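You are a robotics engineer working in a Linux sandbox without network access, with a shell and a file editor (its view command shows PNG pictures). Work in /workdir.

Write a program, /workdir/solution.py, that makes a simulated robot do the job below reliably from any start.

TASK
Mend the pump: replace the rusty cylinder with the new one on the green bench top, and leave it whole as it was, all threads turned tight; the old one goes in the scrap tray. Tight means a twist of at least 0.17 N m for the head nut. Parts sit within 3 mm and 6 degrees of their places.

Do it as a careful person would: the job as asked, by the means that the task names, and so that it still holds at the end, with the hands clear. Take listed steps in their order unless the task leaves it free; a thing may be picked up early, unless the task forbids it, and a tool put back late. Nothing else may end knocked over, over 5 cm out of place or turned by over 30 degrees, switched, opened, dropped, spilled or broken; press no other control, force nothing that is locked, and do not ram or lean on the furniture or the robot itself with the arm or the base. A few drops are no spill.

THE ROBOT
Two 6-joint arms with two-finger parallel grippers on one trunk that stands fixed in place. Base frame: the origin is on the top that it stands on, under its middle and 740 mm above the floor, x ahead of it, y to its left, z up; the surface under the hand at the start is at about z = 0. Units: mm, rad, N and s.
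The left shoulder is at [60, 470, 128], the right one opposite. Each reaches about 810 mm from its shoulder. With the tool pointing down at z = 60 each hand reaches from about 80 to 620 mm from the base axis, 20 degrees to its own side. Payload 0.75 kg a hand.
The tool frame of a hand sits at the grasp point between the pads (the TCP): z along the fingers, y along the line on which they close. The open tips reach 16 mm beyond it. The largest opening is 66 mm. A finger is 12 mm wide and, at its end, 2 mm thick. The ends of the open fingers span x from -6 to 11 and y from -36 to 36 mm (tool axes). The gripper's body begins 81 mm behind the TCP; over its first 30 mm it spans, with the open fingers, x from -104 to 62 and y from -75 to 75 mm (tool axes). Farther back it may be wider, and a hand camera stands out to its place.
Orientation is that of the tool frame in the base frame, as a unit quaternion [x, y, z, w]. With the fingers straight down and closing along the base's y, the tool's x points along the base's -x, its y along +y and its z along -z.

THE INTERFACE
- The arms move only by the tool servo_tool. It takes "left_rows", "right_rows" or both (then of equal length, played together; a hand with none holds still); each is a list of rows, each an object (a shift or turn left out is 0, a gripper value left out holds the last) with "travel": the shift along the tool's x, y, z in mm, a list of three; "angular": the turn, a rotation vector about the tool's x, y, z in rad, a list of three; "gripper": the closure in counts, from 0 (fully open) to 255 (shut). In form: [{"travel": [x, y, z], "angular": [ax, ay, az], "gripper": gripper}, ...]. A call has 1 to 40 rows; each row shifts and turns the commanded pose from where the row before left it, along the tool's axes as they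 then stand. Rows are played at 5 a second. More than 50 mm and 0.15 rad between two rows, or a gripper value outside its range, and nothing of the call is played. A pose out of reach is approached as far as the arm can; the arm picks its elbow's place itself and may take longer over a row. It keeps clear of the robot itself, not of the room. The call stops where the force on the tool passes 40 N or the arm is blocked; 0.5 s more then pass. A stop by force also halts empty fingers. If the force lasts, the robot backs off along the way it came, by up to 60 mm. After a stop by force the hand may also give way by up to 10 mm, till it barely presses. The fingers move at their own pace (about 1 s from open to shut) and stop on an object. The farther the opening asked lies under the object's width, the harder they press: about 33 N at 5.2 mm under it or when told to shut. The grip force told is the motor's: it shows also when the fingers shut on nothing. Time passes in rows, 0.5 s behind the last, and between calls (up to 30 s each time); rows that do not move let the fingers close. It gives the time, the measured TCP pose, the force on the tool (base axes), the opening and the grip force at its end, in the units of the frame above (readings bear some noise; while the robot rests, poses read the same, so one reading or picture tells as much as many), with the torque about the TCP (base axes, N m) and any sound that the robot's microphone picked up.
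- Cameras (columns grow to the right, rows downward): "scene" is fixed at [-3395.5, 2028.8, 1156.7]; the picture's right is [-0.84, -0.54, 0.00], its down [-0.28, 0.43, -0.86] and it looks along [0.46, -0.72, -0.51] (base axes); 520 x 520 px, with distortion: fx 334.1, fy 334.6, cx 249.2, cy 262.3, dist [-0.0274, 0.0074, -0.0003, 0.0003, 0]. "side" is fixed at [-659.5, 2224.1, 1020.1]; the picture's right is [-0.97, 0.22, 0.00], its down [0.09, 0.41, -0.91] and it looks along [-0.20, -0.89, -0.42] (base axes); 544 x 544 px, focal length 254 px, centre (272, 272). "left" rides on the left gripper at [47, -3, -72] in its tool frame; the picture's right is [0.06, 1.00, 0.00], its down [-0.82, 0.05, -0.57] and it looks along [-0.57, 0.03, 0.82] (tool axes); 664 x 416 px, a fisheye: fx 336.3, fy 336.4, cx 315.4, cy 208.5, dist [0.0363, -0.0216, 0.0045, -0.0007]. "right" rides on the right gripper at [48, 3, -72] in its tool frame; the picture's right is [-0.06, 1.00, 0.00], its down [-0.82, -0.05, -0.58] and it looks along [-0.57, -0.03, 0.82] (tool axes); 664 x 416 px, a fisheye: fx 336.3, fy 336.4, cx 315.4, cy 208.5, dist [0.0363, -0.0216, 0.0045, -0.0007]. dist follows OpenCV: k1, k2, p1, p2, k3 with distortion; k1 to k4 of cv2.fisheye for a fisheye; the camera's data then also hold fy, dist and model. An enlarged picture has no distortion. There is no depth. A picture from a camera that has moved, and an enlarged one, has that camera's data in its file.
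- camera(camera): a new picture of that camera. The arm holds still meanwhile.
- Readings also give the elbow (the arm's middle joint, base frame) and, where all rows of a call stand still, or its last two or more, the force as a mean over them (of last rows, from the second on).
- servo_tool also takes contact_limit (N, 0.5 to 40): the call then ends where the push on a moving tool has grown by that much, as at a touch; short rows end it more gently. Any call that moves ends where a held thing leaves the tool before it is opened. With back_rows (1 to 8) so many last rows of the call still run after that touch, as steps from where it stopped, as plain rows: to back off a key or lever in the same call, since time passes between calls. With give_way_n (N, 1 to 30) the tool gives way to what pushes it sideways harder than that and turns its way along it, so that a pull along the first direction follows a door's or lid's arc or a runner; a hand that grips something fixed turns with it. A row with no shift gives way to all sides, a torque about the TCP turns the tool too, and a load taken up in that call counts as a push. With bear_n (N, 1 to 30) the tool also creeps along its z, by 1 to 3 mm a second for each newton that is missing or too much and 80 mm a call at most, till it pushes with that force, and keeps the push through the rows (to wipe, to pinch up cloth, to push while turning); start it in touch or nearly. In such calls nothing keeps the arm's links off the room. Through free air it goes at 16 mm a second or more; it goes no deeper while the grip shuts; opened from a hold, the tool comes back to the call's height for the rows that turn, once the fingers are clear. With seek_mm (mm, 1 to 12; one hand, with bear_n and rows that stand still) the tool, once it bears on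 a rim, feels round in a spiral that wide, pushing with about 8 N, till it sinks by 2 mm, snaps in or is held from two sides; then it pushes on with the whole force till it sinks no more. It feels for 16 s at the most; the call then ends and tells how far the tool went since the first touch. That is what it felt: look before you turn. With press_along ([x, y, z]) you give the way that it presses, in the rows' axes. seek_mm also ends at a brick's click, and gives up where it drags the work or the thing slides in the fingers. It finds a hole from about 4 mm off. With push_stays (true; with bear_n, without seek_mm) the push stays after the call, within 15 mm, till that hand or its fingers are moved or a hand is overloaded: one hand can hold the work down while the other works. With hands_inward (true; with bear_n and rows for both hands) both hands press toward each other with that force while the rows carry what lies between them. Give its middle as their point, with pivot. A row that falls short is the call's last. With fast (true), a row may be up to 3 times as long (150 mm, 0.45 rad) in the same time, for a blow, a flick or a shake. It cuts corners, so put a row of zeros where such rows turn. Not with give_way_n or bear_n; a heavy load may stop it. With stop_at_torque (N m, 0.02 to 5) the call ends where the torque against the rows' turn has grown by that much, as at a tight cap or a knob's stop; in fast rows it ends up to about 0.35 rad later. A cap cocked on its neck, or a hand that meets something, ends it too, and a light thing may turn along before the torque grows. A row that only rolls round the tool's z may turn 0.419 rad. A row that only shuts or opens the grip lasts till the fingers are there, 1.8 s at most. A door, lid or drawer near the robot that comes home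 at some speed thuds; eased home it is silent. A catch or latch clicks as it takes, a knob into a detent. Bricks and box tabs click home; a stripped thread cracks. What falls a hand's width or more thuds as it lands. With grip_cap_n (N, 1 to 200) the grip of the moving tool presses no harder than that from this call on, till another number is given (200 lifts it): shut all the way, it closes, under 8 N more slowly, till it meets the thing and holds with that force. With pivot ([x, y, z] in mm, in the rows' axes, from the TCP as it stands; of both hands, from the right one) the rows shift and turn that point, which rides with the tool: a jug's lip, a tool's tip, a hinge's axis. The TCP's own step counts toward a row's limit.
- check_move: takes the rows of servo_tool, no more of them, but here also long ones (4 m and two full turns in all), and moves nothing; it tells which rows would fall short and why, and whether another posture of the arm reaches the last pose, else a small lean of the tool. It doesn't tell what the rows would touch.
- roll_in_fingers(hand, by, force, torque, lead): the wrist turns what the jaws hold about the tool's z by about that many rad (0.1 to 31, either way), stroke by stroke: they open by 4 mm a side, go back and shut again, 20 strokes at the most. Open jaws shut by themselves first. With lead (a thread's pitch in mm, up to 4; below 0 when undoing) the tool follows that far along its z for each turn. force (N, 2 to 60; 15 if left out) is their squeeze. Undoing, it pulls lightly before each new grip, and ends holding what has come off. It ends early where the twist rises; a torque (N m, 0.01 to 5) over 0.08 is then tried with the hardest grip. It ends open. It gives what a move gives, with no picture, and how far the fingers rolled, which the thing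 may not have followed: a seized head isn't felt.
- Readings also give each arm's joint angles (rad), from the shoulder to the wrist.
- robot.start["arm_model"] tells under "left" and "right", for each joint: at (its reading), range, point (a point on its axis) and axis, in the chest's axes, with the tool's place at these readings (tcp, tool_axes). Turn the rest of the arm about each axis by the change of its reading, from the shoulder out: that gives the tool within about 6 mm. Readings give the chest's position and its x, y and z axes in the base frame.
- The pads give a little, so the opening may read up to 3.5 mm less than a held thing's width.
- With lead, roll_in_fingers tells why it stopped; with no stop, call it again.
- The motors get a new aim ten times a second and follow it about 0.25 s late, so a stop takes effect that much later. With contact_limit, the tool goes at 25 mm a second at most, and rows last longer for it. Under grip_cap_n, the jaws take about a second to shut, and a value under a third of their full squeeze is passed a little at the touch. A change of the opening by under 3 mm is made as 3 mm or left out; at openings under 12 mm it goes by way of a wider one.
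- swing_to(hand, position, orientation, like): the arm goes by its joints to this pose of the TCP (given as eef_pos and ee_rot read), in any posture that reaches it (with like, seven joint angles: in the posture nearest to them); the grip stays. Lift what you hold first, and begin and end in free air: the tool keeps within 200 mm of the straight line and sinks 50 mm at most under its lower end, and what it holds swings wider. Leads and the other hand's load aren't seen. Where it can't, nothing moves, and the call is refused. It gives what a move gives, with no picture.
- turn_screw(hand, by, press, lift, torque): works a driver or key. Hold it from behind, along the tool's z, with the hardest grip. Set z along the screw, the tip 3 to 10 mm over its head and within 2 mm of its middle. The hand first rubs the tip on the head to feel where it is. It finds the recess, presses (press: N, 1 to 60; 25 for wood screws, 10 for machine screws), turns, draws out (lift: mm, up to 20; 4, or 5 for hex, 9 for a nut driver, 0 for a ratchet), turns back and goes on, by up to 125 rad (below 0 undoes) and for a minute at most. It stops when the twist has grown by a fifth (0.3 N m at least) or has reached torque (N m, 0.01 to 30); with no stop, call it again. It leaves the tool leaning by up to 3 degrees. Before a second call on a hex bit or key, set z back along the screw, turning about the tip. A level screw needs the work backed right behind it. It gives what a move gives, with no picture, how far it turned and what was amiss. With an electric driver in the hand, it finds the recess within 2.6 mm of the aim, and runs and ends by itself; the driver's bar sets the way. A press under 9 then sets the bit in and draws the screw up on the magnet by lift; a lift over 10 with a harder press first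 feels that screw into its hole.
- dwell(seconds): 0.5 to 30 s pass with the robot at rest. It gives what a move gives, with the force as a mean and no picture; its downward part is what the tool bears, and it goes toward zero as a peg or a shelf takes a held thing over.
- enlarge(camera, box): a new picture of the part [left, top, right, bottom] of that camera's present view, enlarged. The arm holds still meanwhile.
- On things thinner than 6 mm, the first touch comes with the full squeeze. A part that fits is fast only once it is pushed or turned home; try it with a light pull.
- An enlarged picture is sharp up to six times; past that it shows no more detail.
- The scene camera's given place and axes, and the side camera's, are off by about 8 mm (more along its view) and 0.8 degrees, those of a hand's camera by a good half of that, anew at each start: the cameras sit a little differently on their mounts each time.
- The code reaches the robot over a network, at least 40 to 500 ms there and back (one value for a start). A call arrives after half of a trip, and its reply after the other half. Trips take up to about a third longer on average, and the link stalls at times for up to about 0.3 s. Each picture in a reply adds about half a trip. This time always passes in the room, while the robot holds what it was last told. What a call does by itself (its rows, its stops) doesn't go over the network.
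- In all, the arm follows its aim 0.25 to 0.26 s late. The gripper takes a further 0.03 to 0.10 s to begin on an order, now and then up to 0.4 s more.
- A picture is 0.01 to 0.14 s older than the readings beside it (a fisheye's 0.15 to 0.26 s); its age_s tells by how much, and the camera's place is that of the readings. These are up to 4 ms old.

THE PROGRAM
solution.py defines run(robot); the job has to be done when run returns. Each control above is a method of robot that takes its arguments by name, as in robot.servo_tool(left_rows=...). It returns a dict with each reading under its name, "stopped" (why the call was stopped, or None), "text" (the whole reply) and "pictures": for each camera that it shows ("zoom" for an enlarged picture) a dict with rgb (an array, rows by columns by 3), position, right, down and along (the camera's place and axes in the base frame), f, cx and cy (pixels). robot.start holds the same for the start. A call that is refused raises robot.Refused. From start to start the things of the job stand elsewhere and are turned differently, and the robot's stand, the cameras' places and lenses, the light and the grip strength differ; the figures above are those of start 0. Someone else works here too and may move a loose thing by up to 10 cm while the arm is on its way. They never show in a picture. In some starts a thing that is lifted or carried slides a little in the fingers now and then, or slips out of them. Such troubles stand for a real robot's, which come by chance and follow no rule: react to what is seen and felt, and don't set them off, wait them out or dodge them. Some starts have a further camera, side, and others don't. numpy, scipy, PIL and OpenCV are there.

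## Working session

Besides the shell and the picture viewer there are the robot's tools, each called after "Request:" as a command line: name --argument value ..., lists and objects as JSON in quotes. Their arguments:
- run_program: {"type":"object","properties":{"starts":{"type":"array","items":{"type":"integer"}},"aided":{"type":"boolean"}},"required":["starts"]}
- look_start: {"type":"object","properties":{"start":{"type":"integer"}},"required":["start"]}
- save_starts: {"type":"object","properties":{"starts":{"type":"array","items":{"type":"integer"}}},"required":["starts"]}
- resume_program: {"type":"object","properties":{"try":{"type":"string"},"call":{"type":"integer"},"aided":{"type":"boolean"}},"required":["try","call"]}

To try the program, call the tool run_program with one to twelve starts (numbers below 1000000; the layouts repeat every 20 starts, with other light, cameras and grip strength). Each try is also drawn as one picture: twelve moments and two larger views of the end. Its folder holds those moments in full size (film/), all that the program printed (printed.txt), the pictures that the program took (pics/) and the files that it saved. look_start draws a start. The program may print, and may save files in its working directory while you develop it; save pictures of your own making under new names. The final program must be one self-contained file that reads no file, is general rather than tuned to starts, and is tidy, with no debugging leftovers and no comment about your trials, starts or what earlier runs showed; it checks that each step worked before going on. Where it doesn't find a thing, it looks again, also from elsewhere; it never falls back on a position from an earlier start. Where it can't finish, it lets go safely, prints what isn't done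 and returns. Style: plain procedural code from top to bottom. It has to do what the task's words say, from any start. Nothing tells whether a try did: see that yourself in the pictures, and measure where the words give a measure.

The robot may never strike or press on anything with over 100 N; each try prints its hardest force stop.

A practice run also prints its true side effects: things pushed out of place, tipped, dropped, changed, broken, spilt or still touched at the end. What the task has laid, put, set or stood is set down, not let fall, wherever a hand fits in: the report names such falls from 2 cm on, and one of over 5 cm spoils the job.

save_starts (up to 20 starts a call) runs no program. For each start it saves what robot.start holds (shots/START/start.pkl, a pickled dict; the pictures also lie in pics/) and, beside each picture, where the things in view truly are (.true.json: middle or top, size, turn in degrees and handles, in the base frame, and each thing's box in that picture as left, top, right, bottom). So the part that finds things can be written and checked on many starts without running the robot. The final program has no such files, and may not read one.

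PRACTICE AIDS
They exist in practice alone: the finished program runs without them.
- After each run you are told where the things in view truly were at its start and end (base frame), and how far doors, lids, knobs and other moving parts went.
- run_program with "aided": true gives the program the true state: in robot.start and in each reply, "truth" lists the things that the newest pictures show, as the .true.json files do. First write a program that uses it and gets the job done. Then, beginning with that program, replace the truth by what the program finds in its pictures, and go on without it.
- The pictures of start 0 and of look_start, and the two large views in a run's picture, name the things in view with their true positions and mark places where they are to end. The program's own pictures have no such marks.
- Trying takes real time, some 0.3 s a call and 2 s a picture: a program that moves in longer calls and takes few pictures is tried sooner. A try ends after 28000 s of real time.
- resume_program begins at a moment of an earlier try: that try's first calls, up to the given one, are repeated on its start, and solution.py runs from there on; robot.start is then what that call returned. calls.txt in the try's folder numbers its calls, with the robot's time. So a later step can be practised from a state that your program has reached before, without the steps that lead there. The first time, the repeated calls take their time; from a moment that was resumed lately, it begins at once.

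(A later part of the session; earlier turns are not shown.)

```bash
cd /workdir && cat src/c_vision.py src/d_arm.py
```

```text
# ---------------------------------------------------------------- seeing

def project(picture, points):
    """Pixels of points that are given in the camera's axes."""
    x, y, z = np.moveaxis(points, -1, 0)
    if picture.get("model") == "fisheye":
        radius = np.hypot(x, y) + 1e-9
        angle = np.arctan2(radius, z)
        scale = angle * np.polyval([*picture["dist"][::-1], 1], np.minimum(angle, 1.6) ** 2) / radius
    else:
        scale = 1 / np.maximum(z, 1e-3)
    return np.stack([picture["cx"] + picture["f"] * scale * x,
                     picture["cy"] + picture.get("fy", picture["f"]) * scale * y], -1)


def in_view(picture, pixels):
    height, width = picture["rgb"].shape[:2]
    return (pixels > 3).all(-1) & (pixels[..., 0] < width - 4) & (pixels[..., 1] < height - 4)


def sample(image, pixels):
    flat = np.clip(pixels, -9, 9999).astype(np.float32).reshape(len(pixels), -1, 2)
    values = cv2.remap(image, flat[..., 0], flat[..., 1], cv2.INTER_CUBIC, borderMode=cv2.BORDER_REPLICATE)
    return values.reshape(*pixels.shape[:-1], -1)


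def hidden(points, eye, things):
    """Which points have a solid between them and the eye."""
    covered = np.zeros(len(points), bool)
    for other in things:
        back = inv(other["pose"])
        local = carry(back, points)
        towards = carry(back, eye) - local
        for planes in other["solids"]:
            room = -0.3 - planes[:, 3] - local @ planes[:, :3].T
            rate = towards @ planes[:, :3].T
            rate[np.abs(rate) < 1e-9] = 1e-9
            reach = room / rate
            covered |= np.where(rate < 0, reach, 0).max(1) < np.where(rate > 0, reach, 1).min(1).clip(max=1)
    return covered


def outline(shape, eye):
    """A thing's edges and the outlines of its rods, as points and tangents in the outer frame."""
    parts = [shape["edges"]]
    eye = carry(inv(shape["pose"]), eye)
    for start, end, radius, count in shape["rods"]:
        axis = line(start, end, count)
        across = np.cross(axis[0, 3:], eye - start)
        towards = np.cross(across, axis[0, 3:])
        near = min(radius / norm(across), 1)
        for side in (-1, 1):
            offset = radius * (near * towards + side * np.sqrt(1 - near ** 2) * across) / norm(across)
            parts.append(axis + np.r_[offset, 0, 0, 0])
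    edges = np.vstack(parts)
    return np.c_[carry(shape["pose"], edges[:, :3]), edges[:, 3:] @ shape["pose"][:3, :3].T]


def visible_edges(picture, shapes, screens):
    eye = picture["eye"][:3, 3]
    edges = np.vstack([outline(shape, eye) for shape in shapes])
    edges = edges[in_view(picture, project(picture, carry(inv(picture["eye"]), edges[:, :3])))]
    return edges[~hidden(edges[:, :3], eye, screens)]


def edge_pixels(picture, points, tangents):
    pixels = project(picture, points)
    along = project(picture, points + 0.1 * tangents) - pixels
    return pixels, along / (norm(along, axis=-1, keepdims=True) + 1e-9)


def nearest_edges(picture, pixels, along, reach):
    """How far across each expected edge the picture has one, and whether it has."""
    if "smooth" not in picture:
        picture["smooth"] = cv2.GaussianBlur(picture["rgb"].astype(np.float32), (0, 0), 0.6)
    across = along @ [[0, 1], [-1, 0]]
    steps = span(reach + 1.5, 0.5)
    probes = pixels[:, None] + steps[:, None] * across[:, None]
    profile = sum(sample(picture["smooth"], probes + k * along[:, None]) for k in (-1.5, 0, 1.5)) / 3
    slope = norm(profile[:, 2:] - profile[:, :-2], axis=2) / np.sqrt(3)
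    before, peak, after, steps = slope[:, :-2], slope[:, 1:-1], slope[:, 2:], steps[2:-2]
    merit = np.sqrt(peak) * np.exp(-0.5 * (steps / (0.6 * reach)) ** 2)
    merit *= (peak >= before) & (peak > after) & (peak > 3.5)
    best = np.arange(len(pixels)), merit.argmax(1)
    fine = 0.25 * (before - after)[best] / np.minimum((before - 2 * peak + after)[best], -1e-6)
    return across, steps[best[1]] + fine, merit[best] > 0


def fit(picture, shapes, screens, pivot, doubt, start=np.zeros(6), reaches=(5, 4, 3, 2, 2)):
    """Move shapes as one until their edges lie on the picture's.

    The step is taken in the pivot's axes, and doubt is how large each of its six parts is expected to be. Gives the
    motion, the share and number of edge points that then agree, and the step's covariance.
    """
    step = np.array(start, float)
    motion = pivot @ nudge(step) @ inv(pivot)
    moved = [{**shape, "pose": motion @ shape["pose"]} for shape in shapes]
    others = [other for other in screens if not any(other is shape for shape in shapes)]
    edges = visible_edges(picture, moved, others + (moved if screens else []))
    weights = np.diag(1 / np.square(doubt))
    if len(edges) < 12:
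        return {"motion": motion, "share": 0.0, "count": 0, "spread": inv(weights)}
    back = inv(motion @ pivot)
    points, tangents = carry(back, edges[:, :3]), edges[:, 3:] @ back[:3, :3].T
    to_camera = inv(picture["eye"]) @ pivot
    for reach in reaches:
        view = to_camera @ nudge(step)
        pixels, along = edge_pixels(picture, carry(view, points), tangents @ view[:3, :3].T)
        across, miss, found = nearest_edges(picture, pixels, along, reach)
        found &= in_view(picture, pixels)
        slopes = np.stack([((project(picture, carry(to_camera @ nudge(step + d), points)) - pixels) * across).sum(1)
                           for d in np.eye(6) * 1e-4], 1) / 1e-4
        change = np.zeros(6)
        for _ in range(4):
            trust = found / (1 + ((miss - slopes @ change) / (reach / 4)) ** 2) / 0.8 ** 2
            spread = inv(slopes.T * trust @ slopes + weights)
            change = spread @ (slopes.T * trust @ miss - weights @ (step - start))
        step += change
        agree = found & (np.abs(miss - slopes @ change) < 0.8)
    return {"motion": pivot @ nudge(step) @ inv(pivot), "share": agree.mean(), "count": agree.sum(), "spread": spread}


def edge_directions(picture, blur):
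    """For each pixel the doubled angle of its edge, as a vector that is the longer the clearer the edge."""
    if ("directions", blur) not in picture:
        image = cv2.GaussianBlur(picture["rgb"].astype(np.float32), (0, 0), 0.8)
        right, down = cv2.Sobel(image, -1, 1, 0) / 8, cv2.Sobel(image, -1, 0, 1) / 8
        doubled = np.dstack([(down ** 2 - right ** 2).mean(2), (-2 * right * down).mean(2)])
        doubled /= norm(doubled, axis=2, keepdims=True) + 25
        picture["directions", blur] = cv2.GaussianBlur(doubled, (0, 0), blur) * picture["open"][..., None]
    return picture["directions", blur]


def likely_steps(picture, edges, pivot, steps, count, blur=1.5):
    """Of many steps in the pivot's axes, the few distinct ones that lay the edges best on the picture's."""
    back = inv(pivot)
    points, tangents = carry(back, edges[:, :3]), edges[:, 3:] @ back[:3, :3].T
    to_camera = inv(picture["eye"]) @ pivot
    directions = edge_directions(picture, blur)
    scores, marks = [], []
    for part in np.array_split(steps, 1 + len(steps) * len(edges) // 300000):
        turns = (to_camera[:3, :3] @ Rotation.from_rotvec(part[:, 3:]).as_matrix()).transpose(0, 2, 1)
        pixels, along = edge_pixels(picture, points @ turns + carry(to_camera, part[:, :3])[:, None], tangents @ turns)
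        seen = in_view(picture, pixels)
        column, row = np.moveaxis(np.rint(pixels * seen[..., None]).astype(int), -1, 0)
        x, y = np.moveaxis(along, -1, 0)
        found = directions[row, column]
        scores.append((seen * (found[..., 0] * (x * x - y * y) + found[..., 1] * 2 * x * y)).sum(1))
        marks.append(pixels[:, ::max(1, len(edges) // 5)])
    scores, marks, best = np.concatenate(scores), np.concatenate(marks), []
    for _ in range(count):
        index = scores.argmax()
        best.append(steps[index])
        scores[norm(marks - marks[index], axis=2).max(1) < 4 * blur] = -np.inf
    return best


def search(picture, shapes, screens, pivot, doubt, steps, count=3, blur=1.5):
    """The best fit that starts from one of the most likely steps."""
    edges = visible_edges(picture, shapes, screens)
    starts = likely_steps(picture, edges, pivot, steps, count, blur) if len(edges) else steps[:1]
    return max((fit(picture, shapes, screens, pivot, doubt, start) for start in starts), key=lambda f: f["count"])


def open_pixels(picture, opening, mount):
    """Which pixels the fingers leave free."""
    height, width = picture["rgb"].shape[:2]
    column, row = np.meshgrid(np.arange(0, width, 4) + 1.5, np.arange(0, height, 4) + 1.5)
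    rays = pixel_rays(picture, np.c_[column.ravel(), row.ravel()])
    covered = hidden(rays * 200, np.zeros(3), [finger_shape(opening, inv(mount))]).reshape(column.shape)
    return cv2.resize((~covered).astype(np.uint8), (width, height), interpolation=cv2.INTER_NEAREST)


def pixel_rays(picture, pixels):
    flat = (pixels - [picture["cx"], picture["cy"]]) / [picture["f"], picture.get("fy", picture["f"])]
    radius = norm(flat, axis=-1, keepdims=True) + 1e-9
    angle = np.arctan(radius)
    if picture.get("model") == "fisheye":
        for _ in range(8):
            angle = radius / np.polyval([*picture["dist"][::-1], 1], angle ** 2)
    return np.concatenate([np.sin(angle) * flat / radius, np.cos(angle)], -1)


# ---------------------------------------------------------------- the arms

JOINTS = [0, 1, 3, 4, 5, 6]
FRICTION = np.array([3, 17, 8, 3, 4.5, 4.5]) * 1e-3
CALIBRATION_DOUBT = np.array([300, 300, 2, 0.003, 0.003, 0.5, 1e-4, 0.04, 0.04, 0.05, 0.05, 0.05, 0.012, 0.012])


def new_arm(robot, name):
    """What is known of an arm: its chain, readings, aim, friction and calibration."""
    model, picture = robot.start["arm_model"][name], robot.start["pictures"][name]
    axes = np.array(model["axis"])[JOINTS]
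    tool = pose_of(model["tcp"], Rotation.from_matrix(np.transpose(model["tool_axes"])).as_rotvec())
    chest = pose_of(robot.start["chest position"])
    view = Rotation.from_matrix(np.transpose([picture["right"], picture["down"], picture["along"]]))
    hand = pose_of(robot.start[name + "_eef_pos"], Rotation.from_quat(robot.start[name + "_ee_rot"]).as_rotvec())
    arm = {"robot": robot, "name": name, "side": 1 if name == "left" else -1, "tool": chest @ tool,
           "axes": axes / norm(axes, axis=1, keepdims=True), "points": carry(chest, np.array(model["point"])[JOINTS]),
           "zero": np.array(model["at"])[JOINTS], "range": np.array(model["range"])[JOINTS],
           "mount": inv(hand) @ pose_of(picture["position"], view.as_rotvec()),
           "calibration": np.zeros(len(CALIBRATION_DOUBT)), "sightings": [], "local": None, "load": None,
           "friction": FRICTION.copy(), "aim doubt": np.full(6, 0.004)}
    note_readings(arm, robot.start)
    arm["aim"] = arm["joints"]
    return arm


def note_readings(arm, reply):
    name = arm["name"]
    arm["joints"] = np.array(reply[name + "_joint angles"])[JOINTS]
    arm["opening"], arm["squeeze"] = reply[name + "_grip_width"], reply[name + "_finger_force"]
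    arm["force"], arm["reply"] = np.array(reply[name + "_ft_force"]), reply


def chain(arm, joints):
    """The tool's pose in the base frame, and each joint's axis and a point on it."""
    pose, axes, points = np.eye(4), np.empty((6, 3)), np.empty((6, 3))
    for k, (axis, point, angle) in enumerate(zip(arm["axes"], arm["points"], joints - arm["zero"])):
        axes[k], points[k] = pose[:3, :3] @ axis, carry(pose, point)
        turn = pose_of(turn=axis * angle)
        turn[:3, 3] = point - turn[:3, :3] @ point
        pose = pose @ turn
    return pose @ arm["tool"], axes, points


def jacobian(pose, axes, points):
    return np.vstack([np.cross(axes, pose[:3, 3] - points).T, axes.T])


def solve_chain(arm, pose, joints):
    for _ in range(40):
        links = chain(arm, joints)
        miss = gap(links[0], pose)
        if norm(miss[:3]) < 0.01 and norm(miss[3:]) < 1e-4:
            return joints
        change = np.linalg.solve(jacobian(*links), miss)
        joints = joints + change / max(1, np.abs(change).max() / 0.3)
    return None


def joint_errors(arm, joints, calibration):
    """By how much the joints truly differ from their readings: an offset each, and sag at shoulder and elbow."""
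    points = chain(arm, joints)[2][:, :2]
    levers = np.array([norm(points[4] - points[1]) / 400 - 1, norm(points[4] - points[2]) / 290 - 1])
    return calibration[6:12] + np.r_[0, calibration[12:] * levers, 0, 0, 0]


def true_joints(arm, joints):
    errors = joint_errors(arm, joints, arm["calibration"])
    if arm["local"]:
        seen_at, rest = arm["local"]
        errors = errors + rest * np.exp(-np.sum((joints - seen_at)[:5] ** 2) / 0.4 ** 2)
    return joints + errors


def tool_pose(arm):
    return nudge(arm["calibration"][:6]) @ chain(arm, true_joints(arm, arm["joints"]))[0]


def joints_for(arm, pose, near):
    """The readings at which the tool truly has this pose, or None if it is out of reach."""
    true = solve_chain(arm, inv(nudge(arm["calibration"][:6])) @ pose, true_joints(arm, near))
    if true is None:
        return None
    joints = true
    for _ in range(3):
        joints = joints + true - true_joints(arm, joints)
    inside = (joints > arm["range"][:, 0] + 0.03) & (joints < arm["range"][:, 1] - 0.03)
    return joints if inside.all() else None


def calibrate(arm, pose):
    """Take in that the tool has been seen at this pose."""
    arm["sightings"].append((arm["joints"], pose))
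    if len(arm["sightings"]) > 24:
        joints = np.array([joints for joints, _ in arm["sightings"]])
        nearest = (norm(joints[:, None] - joints, axis=2) + np.tri(len(joints)) * 9).min(1)
        del arm["sightings"][nearest.argmin()]
    scale = np.array([1, 1, 1, 300, 300, 300]) / 0.7
    for _ in range(3):
        calibration = arm["calibration"]
        base = nudge(calibration[:6])
        rows, misses = [np.diag(1 / CALIBRATION_DOUBT)], [-calibration / CALIBRATION_DOUBT]
        for joints, seen in arm["sightings"]:
            errors = joint_errors(arm, joints, calibration)
            tool, axes, points = chain(arm, joints + errors)
            tool = base @ tool
            by_joint = jacobian(tool, axes @ base[:3, :3].T, carry(base, points))
            by_turn = jacobian(tool, np.eye(3), base[:3, 3])
            levers = joint_errors(arm, joints, np.r_[np.zeros(12), 1, 1])[1:3]
            miss = gap(tool, seen) * scale
            trust = (1 + (norm(miss) / 4) ** 2) ** -0.5 if len(arm["sightings"]) > 6 else 1
            rows.append(np.c_[np.eye(6, 3), by_turn, by_joint, by_joint[:, 1:3] * levers] * scale[:, None] * trust)
            misses.append(miss * trust)
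        arm["calibration"] = calibration + np.linalg.lstsq(np.vstack(rows), np.concatenate(misses))[0]
    expected = arm["joints"] + joint_errors(arm, arm["joints"], arm["calibration"])
    true = solve_chain(arm, inv(nudge(arm["calibration"][:6])) @ pose, expected)
    arm["local"] = None if true is None else (arm["joints"], true - expected)


def play(arm, aims, gripper=None, **options):
    """Send the arm through these joint aims; gives whether it was not stopped."""
    rows, poses = [], [chain(arm, aim)[0] for aim in [arm["aim"], *aims]]
    for start, end in zip(poses, poses[1:]):
        step = gap(start, end)
        parts = int(max(norm(step[:3]) / 49, norm(step[3:]) / 0.148)) + 1
        for part in range(parts):
            back = stepped(start, step * part / parts)[:3, :3].T
            rows.append({"travel": list(back @ step[:3] / parts), "angular": list(back @ step[3:] / parts)})
    if gripper is not None:
        rows[0]["gripper"] = gripper
    arm["aim"] = aims[-1]
    for first in range(0, len(rows), 40):
        reply = arm["robot"].servo_tool(**{arm["name"] + "_rows": rows[first:first + 40]}, **options)
        note_readings(arm, reply)
        if reply["stopped"] or "out of reach" in reply["text"]:
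            forget_aim(arm)
            return False
    return True


def forget_aim(arm):
    arm["aim"], arm["aim doubt"] = arm["joints"], 2 * FRICTION


def joint_path(arm, poses, pace, start=None):
    """Joint readings along straight lines through the poses, or None if a part of them is out of reach."""
    path = [arm["joints"] if start is None else start]
    here = nudge(arm["calibration"][:6]) @ chain(arm, true_joints(arm, path[0]))[0]
    for pose in poses:
        step = gap(here, pose)
        count = int(max(norm(step[:3]) / pace, norm(step[3:]) / min(0.13, pace / 150))) + 1
        for part in range(1, count + 1):
            path.append(joints_for(arm, stepped(here, step * part / count), path[-1]))
            if path[-1] is None:
                return None
        here = pose
    return path


def follow(arm, path, free=True, gripper=None):
    """Run along a joint path, leading each joint by its friction, and let the joints rest at its end."""
    at, way, aims = path[0], np.zeros(6), []
    for joints in path[1:]:
        moving = np.abs(joints - at) > 0.0006
        way = np.where(moving, np.sign(joints - at), way)
        if not aims:
            aims.append(at + way * arm["friction"])
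        at = np.where(moving, joints, at)
        aims.append(at + way * arm["friction"])
    if not play(arm, [*aims, aims[-1], at], gripper):
        return False
    if free:
        learn_friction(arm, way, arm["joints"] - at, np.abs(at - path[0]))
    return True


def learn_friction(arm, way, overshoot, distance):
    """Share a free move's error between the aim, which is not read back, and the joints' friction."""
    stuck = (np.abs(overshoot + way * distance) < 0.0012) & (distance < 0.004)
    way = way * ~stuck
    doubt = arm["aim doubt"] ** 2 + (0.01 * norm(distance[:3])) ** 2 + 0.0008 ** 2
    gain = np.abs(way) * doubt / (doubt + (0.001 + 0.1 * FRICTION) ** 2)
    arm["aim"] = arm["aim"] + gain * overshoot
    arm["aim doubt"] = np.sqrt(doubt * (1 - gain))
    arm["friction"] = np.clip(arm["friction"] - 0.3 * (1 - gain) * way * overshoot, FRICTION / 3, FRICTION * 2)


def move(arm, *poses, pace=30, free=True, gripper=None):
    path = joint_path(arm, poses, pace)
    if path is None:
        raise Trouble(f"the {arm['name']} hand cannot reach {poses[-1][:3, 3].round()}")
    return follow(arm, path, free, gripper)


def counts(opening):
    return float(np.clip(255 * (1 - opening / 66), 0, 255))


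def set_fingers(arm, opening, **options):
    rows = [{"gripper": counts(opening)}, {}]
    note_readings(arm, arm["robot"].servo_tool(**{arm["name"] + "_rows": rows}, **options))
```

```bash
cd /workdir && cat src/e_look.py src/f_survey.py
```

```text
# ---------------------------------------------------------------- looking

HAND_DOUBT = np.array([1.2, 1.2, 1.2, 0.005, 0.005, 0.005])


def snapshot(arm):
    """A new picture, with the camera's pose as the readings give it and with what the hand holds."""
    picture = arm["robot"].camera(camera=arm["name"])["pictures"][arm["name"]]
    picture["open"] = open_pixels(picture, arm["opening"], arm["mount"])
    DEV["arm"] = arm  # DEV
    place_eye(arm, picture)
    return picture


def place_eye(arm, picture):
    tool = tool_pose(arm)
    picture["eye"] = tool @ arm["mount"]
    picture["hand"] = [finger_shape(arm["opening"], tool)]
    if arm["load"]:
        arm["load"]["pose"] = tool @ arm["grip"]
        picture["hand"].append(arm["load"])


def find_mount(arm, picture):
    """Correct the camera's place on the hand by where it sees the open fingers."""
    picture = {**picture, "eye": arm["mount"], "open": np.ones(picture["rgb"].shape[:2])}
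    fingers = finger_shape(arm["opening"], np.eye(4))
    steps = grid(span(10, 1), span(10, 1), span(10, 1), 0, 0, 0)
    found = search(picture, [fingers], [], arm["mount"], [5, 5, 5, 0.008, 0.008, 0.008], steps, blur=2)
    if found["share"] > 0.7:
        arm["mount"] = inv(found["motion"]) @ arm["mount"]
    return found["share"] > 0.7


def landmarks(scene):
    return [shape for shape in scene.values() if shape["fixed"]]


def locate(arm, scene, picture, wide=False):
    """Find the hand's true pose by the pump in its picture; gives whether that worked."""
    screens = [*scene.values(), *picture["hand"]]
    eye = picture["eye"]
    if wide:
        steps = grid(0, 0, 0, span(0.1, 0.007), span(0.1, 0.007), span(0.075, 0.025))
        rough = search(picture, landmarks(scene), screens, eye, HAND_DOUBT * 10, steps, 5, 2)
        eye = inv(rough["motion"]) @ eye
    found = fit({**picture, "eye": eye}, landmarks(scene), screens, eye, HAND_DOUBT * (4 if wide else 1))
    if found["share"] < 0.7 and not wide:
        steps = grid(span(6, 2), span(6, 2), 0, span(0.03, 0.006), span(0.03, 0.006), 0)
        other = search(picture, landmarks(scene), screens, eye, HAND_DOUBT * 2, steps)
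        found = other if other["count"] > 1.15 * found["count"] else found
    good = found["share"] > 0.6 and found["count"] > 50
    before = tool_pose(arm)  # DEV
    if good:
        calibrate(arm, inv(found["motion"]) @ eye @ inv(arm["mount"]))
    place_eye(arm, picture)
    trace("locate", arm, scene, picture, f"{found['share']:.2f} {found['count']} {mm(gap(before, tool_pose(arm)))}")  # DEV
    return good


def look(arm, scene, wide=False):
    picture = snapshot(arm)
    picture["located"] = locate(arm, scene, picture, wide)
    return picture


def whole_pump():
    scene = {"body": pump_body(), "pipe": pipe_shape(upright((0, 0, PIPE_Z), np.pi / 2))}
    for side in (-1, 1):
        y = side * HEAD_Y
        scene["cylinder", side] = cylinder_shape(upright((0, y, CYLINDER_Z)))
        scene["plate", side] = plate_shape(upright((0, y, PLATE_Z)))
        scene["lid", side] = lid_shape(upright((0, y, LID_Z)))
        for end in (-1, 1):
            scene["nut", side, end] = nut_shape(upright((end * STUD_X, y, NUT_Z)))
    for shape in scene.values():
        shape["fixed"] = True
    return scene


def find_pump(arm, scene, picture):
    """Search the whole picture for the pump and tie the arm's frame to it."""
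    above = np.array([0, 0, 1e4])
    tops = np.vstack([outline(shape, above) for shape in landmarks(scene)])
    tops = tops[(tops[:, 2] > NUT_Z - 1) & ~hidden(tops[:, :3], above, scene.values())][::3]
    steps = grid(span(140, 4) + 190, span(200, 4), 0, 0, 0, span(0.18, 0.06))
    best = None
    for step in likely_steps(picture, tops, np.eye(4), steps, 6, 2.5):
        view = {**picture, "eye": inv(nudge(step)) @ picture["eye"]}
        screens = [*scene.values(), finger_shape(arm["opening"], view["eye"] @ inv(arm["mount"]))]
        heads = pose_of((0, arm["side"] * HEAD_Y, NUT_Z))
        tilts = grid(0, 0, span(12, 6), span(0.1, 0.02), span(0.1, 0.02), span(0.03, 0.03))
        found = search(view, landmarks(scene), screens, heads, HAND_DOUBT * 10, tilts, 3, 2.5)
        view["eye"] = inv(found["motion"]) @ view["eye"]
        found = fit(view, landmarks(scene), screens, heads, HAND_DOUBT * 10)
        if best is None or found["count"] > best[0]["count"]:
            best = found, inv(found["motion"]) @ view["eye"]
    found, eye = best
    trace("find pump", arm, scene, {**picture, "eye": eye}, f"{found['share']:.2f} {found['count']}")  # DEV
    if found["share"] < 0.6 or found["count"] < 150:
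        return False
    calibrate(arm, eye @ inv(arm["mount"]))
    return True


def spot(picture, scene, shape, steps=None):
    """Fit a part that stands near where it is thought to be, and keep its pose if the picture bears it out."""
    steps = grid(span(6, 1), span(6, 1), 0, 0, 0, 0) if steps is None else steps
    doubt = [3, 3, 1.5, 0.004, 0.004, 0.03]
    found = search(picture, [shape], [*scene.values(), *picture["hand"]], shape["pose"], doubt, steps)
    good = agrees(found, shape)
    before = shape["pose"]  # DEV
    if good:
        shape["pose"] = found["motion"] @ shape["pose"]
    trace("spot", DEV["arm"], scene, picture, f"{found['share']:.2f} {found['count']} {shape['kind']} {mm(gap(before, shape['pose']))} at {shape['pose'][:3, 3].round(1)}")  # DEV
    return good


def agrees(found, shape):
    return found["share"] > (0.45 if shape["kind"] == "nut" else 0.55) and found["count"] >= 20


def check_grip(arm, scene, picture):
    """Fit the held part in a picture of either hand, and note how it lies in the fingers."""
    load, tool = arm["load"], tool_pose(arm)
    load["pose"] = tool @ arm["grip"]
    tips = tool @ pose_of((0, 0, TIP))
    doubt = [2, 0.7, 1.5, 0.06 if load["kind"] == "pipe" else 0.01, 0.015 if load["kind"] == "nut" else 0.04, 0.01]
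    screens = [*scene.values(), picture["hand"][0], finger_shape(arm["opening"], tool), load]
    found = fit(picture, [load], screens, tips, doubt)
    if found["share"] < 0.7:
        steps = grid(span(12, 1), 0, span(10, 1), 0, span(0.3, 0.05), 0)
        other = search(picture, [load], screens, tips, doubt, steps, 5)
        found = other if other["count"] > 1.15 * found["count"] else found
    before = arm["grip"]  # DEV
    if agrees(found, load):
        load["pose"] = found["motion"] @ load["pose"]
        arm["grip"] = inv(tool) @ load["pose"]
    trace("grip", DEV["arm"], scene, picture, f"{found['share']:.2f} {found['count']} {load['kind']} {mm(gap(before, arm['grip']))} at {load['pose'][:3, 3].round(1)} {np.degrees(tilt_of(load['pose'])):.1f}", [load])  # DEV
    return agrees(found, load)


# ---------------------------------------------------------------- the bench

CELL = 5
CELLS = np.stack(np.meshgrid(span(380, CELL) + 60, span(680, CELL), 0, indexing="ij"), -1)[:, :, 0]
HAND_BALLS = np.array([(4, -40, 0, 14), (4, 40, 0, 14), (0, -50, -40, 26), (0, 50, -40, 26), (0, -45, -100, 36),
                       (0, 45, -100, 36), (45, 0, -82, 20), (-78, 0, -110, 32), (-40, 0, -125, 32), (0, 0, -150, 42),
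                       (0, 0, -205, 45)])


def colours(picture, points):
    """The colours at which points show; black where they do not."""
    pixels = project(picture, carry(inv(picture["eye"]), points))
    seen = in_view(picture, pixels)
    column, row = np.moveaxis(np.rint(pixels * seen[..., None]).astype(int), -1, 0)
    return cv2.medianBlur(picture["rgb"], 5)[row, column] * (seen * picture["open"][row, column])[..., None].astype(float)


def map_bench(bench, picture):
    """Mark the cells that show the bare green top."""
    red, green, blue = np.moveaxis(colours(picture, CELLS), -1, 0)
    bench |= (green > 1.15 * red + 4) & (green > 1.03 * blue) & (green > 25)


def gap_to(shape, points):
    local = carry(inv(shape["pose"]), points)
    return np.min([(local @ planes[:, :3].T + planes[:, 3]).max(-1) for planes in shape["solids"]], 0)


def free_around(scene, bench):
    """For each cell the distance to whatever is neither bare top nor a known thing."""
    for shape in scene.values():
        bench |= gap_to(shape, CELLS + (0, 0, 2)) < 22
    whole = cv2.morphologyEx(bench.astype(np.uint8), cv2.MORPH_CLOSE, np.ones((7, 7)))
    return cv2.distanceTransform(np.pad(whole, 1), cv2.DIST_L2, 5)[1:-1, 1:-1] * CELL


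def room_at(scene, free, points):
    """How far points are from all things; what is unknown counts as tall."""
    cells = np.rint((points[..., :2] - CELLS[0, 0, :2]) / CELL).astype(int).clip(0, np.subtract(free.shape, 1))
    return np.min([free[cells[..., 0], cells[..., 1]], *(gap_to(shape, points) for shape in scene.values())], 0)


def hand_room(scene, free, poses):
    """How much room the open hand has at each pose."""
    centres = HAND_BALLS[:, :3] @ poses[:, :3, :3].transpose(0, 2, 1) + poses[:, None, :3, 3]
    return (room_at(scene, free, centres) - HAND_BALLS[:, 3]).min(1)


def see_tray(scene, picture):
    """Look for the red tray; gives whether all of it is in the picture."""
    red, green, blue = np.moveaxis(colours(picture, CELLS + (0, 0, 18)), -1, 0)
    mask = ((red > 1.7 * green + 20) & (red > 1.7 * blue + 20)).astype(np.uint8)
    mask = cv2.morphologyEx(mask, cv2.MORPH_OPEN, np.ones((2, 2)), anchor=(0, 0))
    for contour in cv2.findContours(mask, cv2.RETR_EXTERNAL, cv2.CHAIN_APPROX_NONE)[0]:
        points = CELLS[contour[:, 0, 1], contour[:, 0, 0], :2].astype(np.float32)
        middle, size, angle = cv2.minAreaRect(points)
        if 105 < max(size) < 145 and 85 < min(size) < 125 and cv2.contourArea(points) > 0.8 * size[0] * size[1]:
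            scene["tray"] = tray_shape(upright((*middle, 0), np.radians(angle + 90 * (size[1] > size[0]))))
            say("tray", np.round(middle), np.round(size), round(angle))  # DEV
            return True
    return False


def see_standing(scene, picture, shape, middle=(60, 0), reach=(330, 520)):
    """Search a part of the bench for a part that stands upright."""
    yaws = [0] if shape["kind"] in ("nut", "cylinder") else span(np.pi / 2, 0.09)
    pace = 1.5 if shape["kind"] == "nut" else 3
    steps = grid(middle[0] + span(reach[0], pace), middle[1] + span(reach[1], pace), 0, 0, 0, 0)
    steps = steps[colours(picture, steps[:, :3] + shape["edges"][:, :3].mean(0)).any(1)]
    steps = (steps[:, None] + grid(0, 0, 0, 0, 0, yaw_of(shape["pose"]) + np.array(yaws))).reshape(-1, 6)
    others = [other for other in scene.values() if other is not shape]
    best = None
    for step in likely_steps(picture, shape["edges"][::1 + len(shape["edges"]) // 50], np.eye(4), steps, 6):
        guess = {**shape, "pose": nudge(step)}
        found = fit(picture, [guess], [*others, *picture["hand"]], guess["pose"], [3, 3, 2, 0.004, 0.004, 0.05])
        pose = found["motion"] @ guess["pose"]
        apart = min(gap_to(other, pose[:3, 3] + (0, 0, 5)) for other in others) > min(shape["radius"], 28) - 6
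        whole = found["count"] > 0.5 * len(shape["edges"])
        if apart and whole and found["share"] > 0.6 and (best is None or found["count"] > best[0]["count"]):
            best = found, pose
    if best:
        shape["pose"] = best[1]
        trace("seen", DEV["arm"], scene, picture, f"{best[0]['share']:.2f} {best[0]['count']} {shape['kind']} {best[1][:3, 3].round(1)}", [shape])  # DEV
    return best is not None


def rustiness(scene, pictures, side):
    """How much redder than green the wall of a head's cylinder shows."""
    wall = np.vstack([ring(0, side * HEAD_Y, z, 27.6, 24)[:, :3] for z in range(CYLINDER_Z + 6, PLATE_Z - 8, 6)])
    seen = np.vstack([colours(picture, wall[~hidden(wall, picture["eye"][:3, 3], scene.values())])
                      for picture in pictures])
    seen = seen[seen.any(1)]
    return np.median((seen[:, 0] - seen[:, 1]) / seen.sum(1))


# ---------------------------------------------------------------- getting about

def from_base(arm, pose):
    return nudge(arm["calibration"][:6]) @ pose


def heading(arm, pose):
    """The yaw of a pose, counted without a jump through all that the wrist can turn to."""
    return (yaw_of(pose) + arm["side"] + np.pi) % (2 * np.pi) - np.pi - arm["side"]


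def route(arm, start, end, height):
    """Poses that lead up to a height, across and down again."""
    up, over = (shifted(pose, z=max(0, height - pose[2, 3])) for pose in (start, end))
    if norm(end[:2, 3] - start[:2, 3]) < 20 and norm(gap(start, end)[3:]) < 0.2:
        return [end]
    half = stepped(up, np.r_[(over - up)[:3, 3], 0, 0, heading(arm, end) - heading(arm, start)] / 2)
    return [pose for pose, before in zip((up, half, over, end), (start, up, half, over)) if norm(pose - before) > 0.01]


def travel(arm, pose, height=250, pace=35, gripper=None):
    return move(arm, *route(arm, tool_pose(arm), pose, height), pace=pace, gripper=gripper)


def settle(arm, pose, within=0.6):
    for _ in range(3):
        miss = gap(tool_pose(arm), pose)
        if norm(miss[:2]) < within and abs(miss[2]) < 1.5 * within and norm(miss[3:]) < 0.008:
            break
        move(arm, pose, pace=5)


def stand_by(arm):
    """Take the hand up and out to its own side."""
    travel(arm, from_base(arm, hand_at((230, arm["side"] * 340, 320), -arm["side"] * 0.6)), pace=45)


def survey(arm, scene):
    """Learn where the camera sits on the hand and the hand against the pump, and picture this side of the bench."""
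    side = arm["side"]
    mounted = find_mount(arm, arm["robot"].start["pictures"][arm["name"]])
    for x, y, yaw in ((150, 190, 1.57), (170, 130, 1.2), (220, 200, 1.57), (130, 90, 0)):
        move(arm, hand_at((x, side * y, 325), -side * yaw), pace=45)
        picture = snapshot(arm)
        mounted = mounted or find_mount(arm, picture)
        place_eye(arm, picture)
        if mounted and find_pump(arm, scene, picture):
            break
    else:
        raise Trouble(f"the {arm['name']} hand does not find the pump")
    pictures = []
    for x, y, z, yaw in ((0, 170, 290, 1.57), (-10, 130, 290, 0.8), (-25, 110, 300, 0)):
        move(arm, hand_at((x, side * y, z), -side * yaw), pace=45)
        pictures.append(look(arm, scene, wide=True))
    for x, y, yaw in ((60, 250, 0), (220, 200, 0), (230, 340, 0.6)):
        move(arm, from_base(arm, hand_at((x, side * y, 320), -side * yaw)), pace=45)
        pictures.append(look(arm, scene))
    return pictures
```

```bash
cd /workdir && cat src/g_handle.py src/h_steps.py
```

```text
# ---------------------------------------------------------------- handling parts

SAFE_Z = 222
PAD_X = 3.5


def pinch(shape, lean=0):
    """The tool's pose on a part, in the part's axes; a nut lies on the axis of the wrist."""
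    return hand_at((0, 0, shape["pinch"]), 0, lean) @ pose_of((0 if shape["kind"] == "nut" else -PAD_X, 0, -TIP))


def backed(tool, distance):
    return tool @ pose_of((0, 0, -distance))


def with_load(arm, pose):
    return pose @ inv(arm["grip"])


def carry_height(arm):
    """The height of the tool at which its load passes over the pump."""
    lowest = -LEG if arm["load"]["kind"] == "pipe" else 0
    return SAFE_Z - lowest + inv(arm["grip"])[2, 3]


def unsettle(arm):
    arm["aim doubt"] = np.maximum(arm["aim doubt"], 0.008)


def close_in(arm, scene, name, lean=0):
    """Bring the open fingers down round a part, looking on the way; gives whether it was still there."""
    shape = scene[name]
    opening = counts(shape["width"] + 24)
    for height in (80, 28):
        travel(arm, backed(shape["pose"] @ pinch(shape, lean), height), gripper=opening)
        picture = look(arm, scene)
        if not shape["fixed"] and not spot(picture, scene, shape):
            return False
    target = shape["pose"] @ pinch(shape, lean)
    move(arm, backed(target, 24), backed(target, 4), pace=8)
    settle(arm, backed(target, 4))
    move(arm, target, pace=3, free=shape["pose"][2, 3] > 50)
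    say("close in", name, mm(gap(target, tool_pose(arm))))  # DEV
    return True


def grab(arm, scene, name):
    """Shut the fingers on a part; gives whether they stopped at its width."""
    shape, tool = scene[name], tool_pose(arm)
    set_fingers(arm, 0)
    say("grab", name, arm["opening"], mm(gap(tool, tool_pose(arm))))  # DEV
    if abs(arm["opening"] - shape["width"]) > (1.3 if shape["kind"] == "lid" else 2.8):
        set_fingers(arm, shape["width"] + 20)
        return False
    del scene[name]
    shape["fixed"] = False
    grip = inv(tool_pose(arm)) @ shape["pose"]
    grip[1, 3] = 0
    arm["load"], arm["grip"] = shape, grip
    unsettle(arm)
    return True


def let_go(arm, scene, name):
    shape = arm["load"]
    shape["pose"] = tool_pose(arm) @ arm["grip"]
    scene[name], arm["load"] = shape, None
    set_fingers(arm, shape["width"] + 16)
    unsettle(arm)


def press_to(arm, pose, beyond, pace=2.5):
    """Lower the load to a pose and aim a little beyond; gives by how much it stays short."""
    target = with_load(arm, pose)
    move(arm, shifted(target, z=-beyond), pace=pace, free=False)
    say("   press", mm(gap(target, tool_pose(arm))), slack(arm))  # DEV
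    return (tool_pose(arm) @ arm["grip"])[2, 3] - pose[2, 3]


def relax(arm):
    """Stop pressing."""
    move(arm, tool_pose(arm), free=False)


def free_place(arm, scene, bench):
    """A pose on the bench for the held part, near the pump, with room for the hand."""
    free, load = free_around(scene, bench), arm["load"]
    places = CELLS[::3, ::3].reshape(-1, 3)
    shoulder = carry(from_base(arm, np.eye(4)), arm["points"][0])
    places = places[np.abs(norm((places - shoulder)[:, :2], axis=1) - 360) < 140]
    room = room_at(scene, free, places + (0, 0, 5)) - load["radius"]
    places, room = places[room > 22], room[room > 22]
    here, options = tool_pose(arm), []
    for yaw in span(2.4, 0.4) - arm["side"]:
        poses = np.tile(with_load(arm, upright((0, 0, 0), yaw)), (len(places), 1, 1))
        poses[:, :3, 3] += places
        least = np.minimum(room, hand_room(scene, free, poses))
        costs = norm((places - here[:3, 3])[:, :2], axis=1) - 8 * least.clip(max=35) + 15 * abs(yaw - heading(arm, here))
        options += [(cost, *place, yaw) for cost, place in zip(costs[least > 12], places[least > 12])]
    for _, x, y, z, yaw in sorted(options)[:200]:
        pose = upright((x, y, z), yaw)
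        if joint_path(arm, route(arm, here, with_load(arm, pose), carry_height(arm)), 45):
            return pose
    raise Trouble("there is no free place on the bench")


def set_down(arm, scene, name, pose):
    """Carry the held part to a pose on the bench or in the tray, and leave it there."""
    travel(arm, with_load(arm, shifted(pose, z=35)), carry_height(arm), pace=25)
    check_grip(arm, scene, look(arm, scene))
    move(arm, with_load(arm, shifted(pose, z=7)), pace=6)
    for depth in (2, 5, 8):
        if press_to(arm, pose, depth) + depth > 1.5:
            break
    relax(arm)
    let_go(arm, scene, name)
    move(arm, shifted(tool_pose(arm), z=30), shifted(tool_pose(arm), z=70), pace=12)
    picture = look(arm, scene)
    spot(picture, scene, scene[name])
    truth(picture, name)  # DEV


def lift_off(arm, scene, height):
    """Raise the held part straight up, to a height of its origin."""
    pose = tool_pose(arm) @ arm["grip"]
    move(arm, with_load(arm, shifted(pose, z=6)), pace=2.5)
    move(arm, with_load(arm, shifted(pose, z=height - pose[2, 3])), pace=6)
    picture = look(arm, scene)
    check_grip(arm, scene, picture)
    truth(picture, arm["load"]["kind"])  # DEV


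def put_on(arm, scene, seat, entry, beyond=3, watcher=None):
    """Lower the held part onto its seat; its origin is at the height entry when it meets what guides it."""
    above = shifted(seat, z=entry - seat[2, 3])
    for attempt in range(5):
        for height in (20, 5):
            move(arm, with_load(arm, shifted(above, z=height)), pace=6)
            picture = look(arm, scene)
            check_grip(arm, scene, look(watcher, scene) if watcher else picture)
            truth(picture, arm["load"]["kind"])  # DEV
        settle(arm, with_load(arm, shifted(above, z=4)), 0.4)
        say("  above", mm(gap(with_load(arm, shifted(above, z=4)), tool_pose(arm))))  # DEV
        press_to(arm, shifted(above, z=-3), 1, pace=1.5)
        picture = look(arm, scene)
        check_grip(arm, scene, look(watcher, scene) if watcher else picture)
        truth(picture, arm["load"]["kind"])  # DEV
        if arm["load"]["pose"][2, 3] < entry - 1.5 and tilt_of(arm["load"]["pose"]) < 0.04:
            break
    else:
        raise Trouble(f"the {arm['load']['kind']} does not go on")
    short = press_to(arm, seat, beyond, pace=3)
    say("seated", arm["load"]["kind"], round(short, 1))  # DEV
    return short


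# ---------------------------------------------------------------- the steps

STROKE = 3.8
PIPE_LEAN = 0.25


def rolls(angle, pace=0.41):
    """Rows that turn the wrist alone, anticlockwise seen from above."""
    count = int(abs(angle) / pace) + 1
    return [{"angular": [0, 0, -angle / count]}] * count


def turn_wrist(arm, rows, **options):
    """Play rows that only roll and grip; gives whether they were not stopped."""
    reply = arm["robot"].servo_tool(**{arm["name"] + "_rows": rows}, **options)
    note_readings(arm, reply)
    arm["aim"] = arm["aim"] - np.eye(6)[5] * sum(row["angular"][2] for row in rows if "angular" in row)
    if reply["stopped"]:
        forget_aim(arm)
    return not reply["stopped"]


def first_yaw(arm):
    """Where an undoing stroke begins; the strokes keep the hand's bracket away from the trunk."""
    return -STROKE / 2 - 0.37 * arm["side"]


def park_pipe(arm, scene, side):
    """Pull the pipe out of both ports and hang it across the nuts of the good head."""
    scene["pipe"]["pose"] = upright((0, 0, PIPE_Z), side * np.pi / 2)
    close_in(arm, scene, "pipe", PIPE_LEAN)
    if not grab(arm, scene, "pipe"):
        raise Trouble("the pipe is not gripped")
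    lift_off(arm, scene, SAFE_Z + LEG - 6)
    rest = upright((0, -side * HEAD_Y, NUT_Z + NUT_H + 5))
    move(arm, with_load(arm, shifted(arm["load"]["pose"], y=-side * 50)))
    travel(arm, with_load(arm, shifted(rest, z=12)), carry_height(arm) - 6, pace=20)
    check_grip(arm, scene, look(arm, scene))
    press_to(arm, rest, 2.5)
    relax(arm)
    let_go(arm, scene, "pipe")
    move(arm, shifted(tool_pose(arm), z=50), pace=12)
    picture = look(arm, scene)
    spot(picture, scene, scene["pipe"])
    truth(picture, "pipe")  # DEV


def undo_nut(arm, scene, name):
    """Unscrew a nut and end holding it above its stud."""
    nut = scene[name]
    seat = nut["pose"][:3, 3]
    nut["pose"] = upright(seat, first_yaw(arm))
    close_in(arm, scene, name)
    nut["fixed"] = False
    ajar = counts(nut["width"] + 10)
    for strokes in (11, 3, 3):
        for _ in range(strokes):
            turn_wrist(arm, [{"gripper": 255}, *rolls(STROKE), {}, {"gripper": ajar}, *rolls(-STROKE)])
        nut["pose"] = upright(seat + (0, 0, THREAD), -arm["side"] * np.pi / 2)
        move(arm, nut["pose"] @ pinch(nut), pace=20)
        look(arm, scene)
        settle(arm, nut["pose"] @ pinch(nut))
        if not grab(arm, scene, name):
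            raise Trouble("a nut is not gripped")
        held = tool_pose(arm)
        move(arm, shifted(held, z=5), pace=2, free=False)
        say("  pull", mm(gap(held, tool_pose(arm))), slack(arm))  # DEV
        if tool_pose(arm)[2, 3] > held[2, 3] + 2.5:
            lift_off(arm, scene, SAFE_Z)
            return
        relax(arm)
        let_go(arm, scene, name)
        move(arm, upright(seat, first_yaw(arm)) @ pinch(nut), pace=20)
    raise Trouble("a nut does not come off")


def fetch(arm, scene, name, lean=0):
    if not (close_in(arm, scene, name, lean) and grab(arm, scene, name)):
        raise Trouble(f"{name} is not gripped")
    lift_off(arm, scene, 266 if name == "pipe" else STUD_TOP + 12 if scene_height(arm) > 50 else 30)


def scene_height(arm):
    return arm["load"]["pose"][2, 3]


def plan_cylinder(arms, scene, bench, side):
    """Choose the hand, its lean and its yaws with which the new cylinder gets from the bench onto the piston."""
    free = free_around(scene, bench)
    new, options = scene["new"], []
    others = {name: shape for name, shape in scene.items() if shape is not new}
    yaws = span(np.pi, np.pi / 12)
    for arm in arms:
        for lean in (0, 0.2, 0.35, 0.5, 0.6):
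            grip, here = pinch(new, lean), tool_pose(arm)
            seat = upright((0, side * HEAD_Y, CYLINDER_Z), -arm["side"] * 0.6 * (lean > 0))
            way = [pose @ grip for pose in (*cylinder_way(arm, seat), shifted(seat, y=-8 * arm["side"], z=68), seat)]
            poses = [upright(new["pose"][:3, 3], yaw) for yaw in yaws]
            rooms = hand_room(others, free, np.array(poses) @ grip)
            for room, pose in sorted(zip(rooms, poses), key=lambda o: 5 * abs(heading(arm, o[1]) + arm["side"]) - min(o[0], 35)):
                height = SAFE_Z + grip[2, 3]
                if joint_path(arm, route(arm, here, pose @ grip, 250) + route(arm, pose @ grip, way[0], height) + way[1:], 45):
                    options.append((min(room, 20) - 30 * lean - 5 * (arm["side"] != side), arm, lean, pose, seat))
                    say("  option", arm["name"], lean, round(room), round(np.degrees(yaw_of(pose))))  # DEV
                    break
    if not options:
        raise Trouble("no hand reaches both the new cylinder and its place")
    return max(options, key=lambda option: option[0])[1:]


def cylinder_way(arm, seat):
    """A cylinder comes down beside the studs and passes between them, with the fingers above their tops."""
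    beside = shifted(seat, y=arm["side"] * 75)
    return [shifted(beside, z=SAFE_Z - CYLINDER_Z), shifted(beside, z=68), shifted(seat, z=68)]


def fit_cylinder(arms, scene, bench, side):
    arm, lean, pose, seat = plan_cylinder(arms, scene, bench, side)
    scene["new"]["pose"] = pose
    for other in arms:
        if other is not arm:
            stand_by(other)
    fetch(arm, scene, "new", lean)
    way = cylinder_way(arm, seat)
    travel(arm, with_load(arm, way[0]), carry_height(arm), pace=25)
    for pose in way[1:]:
        check_grip(arm, scene, look(arm, scene))
        move(arm, with_load(arm, pose), pace=12)
    put_on(arm, scene, seat, PISTON_TOP - 1)
    relax(arm)
    let_go(arm, scene, ("cylinder", side))
    move(arm, shifted(tool_pose(arm), z=70), pace=10)
    picture = look(arm, scene)
    spot(picture, scene, scene["cylinder", side])
    truth(picture, "cylinder")  # DEV
    move(arm, shifted(tool_pose(arm), y=arm["side"] * 75, z=45))
    if arm["side"] != side:
        stand_by(arm)


def fit_slab(arm, scene, name, seat):
    fetch(arm, scene, name)
    travel(arm, with_load(arm, shifted(seat, z=SAFE_Z - seat[2, 3])), carry_height(arm), pace=20)
    put_on(arm, scene, seat, STUD_TOP - 1)
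    relax(arm)
    let_go(arm, scene, name)
    move(arm, shifted(tool_pose(arm), z=70), pace=10)
    picture = look(arm, scene)
    spot(picture, scene, scene[name])
    truth(picture, name)  # DEV


def twist(arm):
    """The torque with which the work resists a clockwise turn of the wrist."""
    name, reply = arm["name"], arm["reply"]
    return -Rotation.from_quat(reply[name + "_ee_rot"]).as_matrix()[:, 2] @ reply[name + "_ft_torque"]


def roll_to(arm, yaw):
    turn_wrist(arm, rolls(yaw - heading(arm, tool_pose(arm))))


def centre_on(arm, scene, nut):
    """Set the open fingers round a nut on its stud."""
    target = nut["pose"] @ pinch(nut)
    roll_to(arm, heading(arm, target))
    move(arm, target, pace=5)
    picture = look(arm, scene)
    spot(picture, scene, {**nut})  # DEV
    truth(picture, "nut")  # DEV
    settle(arm, target)


def start_nut(arm, scene, name, seat):
    """Set a nut on its stud and run it down to about a turn above its seat."""
    fetch(arm, scene, name)
    nut = arm["load"]
    travel(arm, with_load(arm, shifted(seat, z=SAFE_Z - NUT_Z)), carry_height(arm), pace=20)
    put_on(arm, scene, shifted(seat, z=THREAD), STUD_TOP, 1)
    roll_to(arm, first_yaw(arm))
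    let_go(arm, scene, name)
    ajar = counts(nut["width"] + 10)
    for stroke in range(10):
        if stroke % 3 == 0:
            nut["pose"] = shifted(seat, z=THREAD - PITCH * (stroke + 0.5) * STROKE / (2 * np.pi))
            centre_on(arm, scene, nut)
        if stroke < 9:
            turn_wrist(arm, [*rolls(first_yaw(arm) + STROKE - heading(arm, tool_pose(arm))), {"gripper": 255}])
            if not turn_wrist(arm, [*rolls(-STROKE), {}, {"gripper": ajar}], stop_at_torque=0.2):
                raise Trouble("a nut binds on its stud")
    nut["pose"] = seat


def tighten(arm, scene, nut, goal):
    """Turn a nut on in small steps until the twist is so much over that of free running."""
    running, rise = nut.setdefault("running", []), 0
    for _ in range(5):
        roll_to(arm, first_yaw(arm) + STROKE)
        set_fingers(arm, 0)
        while rise < goal and heading(arm, tool_pose(arm)) > first_yaw(arm):
            turn_wrist(arm, rolls(-0.1 if rise > 0.07 else -0.3))
            running.append(twist(arm))
            rise = np.mean(running[-2:]) - min(np.median(running[:9]), 0.1)
        say("tighten", np.round(running, 2), arm["opening"])  # DEV
        set_fingers(arm, nut["width"] + 10)
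        if rise >= goal:
            return
    raise Trouble("a nut does not get tight")


def fit_nuts(arm, scene, side):
    """Bring both nuts down on the cover before either is made tight."""
    for end in (-1, 1):
        name = "nut", side, end
        start_nut(arm, scene, name, upright((end * STUD_X, side * HEAD_Y, NUT_Z), -side * np.pi / 2))
        tighten(arm, scene, scene[name], 0.08 if end < 0 else 0.24)
        move(arm, shifted(tool_pose(arm), z=40), pace=12)
    close_in(arm, scene, ("nut", side, -1))
    tighten(arm, scene, scene["nut", side, -1], 0.24)
    move(arm, shifted(tool_pose(arm), z=60), pace=12)


def fit_pipe(near, far, scene, side):
    """One hand brings the pipe over the ports while the other watches its legs from the side."""
    travel(near, hand_at((-90, side * 200, 300), -side * 1.15, 0.55), gripper=0)
    fetch(far, scene, "pipe", PIPE_LEAN)
    ports = np.array([scene["lid", end]["pose"][:2, 3] for end in (-side, side)])
    seat = upright((*ports.mean(0), PIPE_Z), np.arctan2(*(ports[1] - ports[0])[::-1]))
    high = shifted(seat, z=SAFE_Z + LEG - 6 - PIPE_Z)
    travel(far, with_load(far, shifted(high, y=-side * 50)), carry_height(far) - 6, pace=20)
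    move(far, with_load(far, high))
    short = put_on(far, scene, seat, PORT_TOP + LEG, 4, near)
    relax(far)
    let_go(far, scene, "pipe")
    move(far, backed(tool_pose(far), 60), pace=12)
    picture = look(near, scene)
    spot(picture, scene, scene["pipe"])
    truth(picture, "pipe")  # DEV


def start_job(robot):
    scene, bench = whole_pump(), np.zeros(CELLS.shape[:2], bool)
    arms = [new_arm(robot, name) for name in ("left", "right")]
    for arm in arms:
        stand_by(arm)
    pictures = [picture for arm in arms for picture in survey(arm, scene)]
    set_origin(arms[0])  # DEV
    new = cylinder_shape(np.eye(4))
    for picture in pictures:
        map_bench(bench, picture)
    rust = {side: rustiness(scene, pictures, side) for side in (-1, 1)}
    say("rust", rust)  # DEV
    side = max(rust, key=rust.get)
    if not any(see_tray(scene, picture) for picture in pictures):
        raise Trouble("the tray is not found")
    if not any(see_standing(scene, picture, new) for picture in pictures[::-1]):
        raise Trouble("the new cylinder is not found")
    scene["new"] = new
    truth(pictures[-1], "cylinder", "tray")  # DEV
    return scene, bench, arms[::side], side


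def strip_head(scene, bench, arms, side):
    near, far = arms
    park_pipe(far, scene, side)
    stand_by(far)
    for end in (-1, 1):
        undo_nut(near, scene, ("nut", side, end))
        set_down(near, scene, ("nut", side, end), free_place(near, scene, bench))
    for kind in ("lid", "plate"):
        fetch(near, scene, (kind, side))
        set_down(near, scene, (kind, side), free_place(near, scene, bench))
    fetch(near, scene, ("cylinder", side))
    tray = scene.pop("tray")
    place = tray["pose"][:3, 3] + (0, 0, 4)
    poses = [upright(place, yaw) for yaw in span(1.6, 0.4) - near["side"]]
    rooms = hand_room(scene, free_around(scene, bench), np.array([with_load(near, pose) for pose in poses]))
    set_down(near, scene, "old", poses[rooms.argmax()])
    scene["tray"] = tray
```

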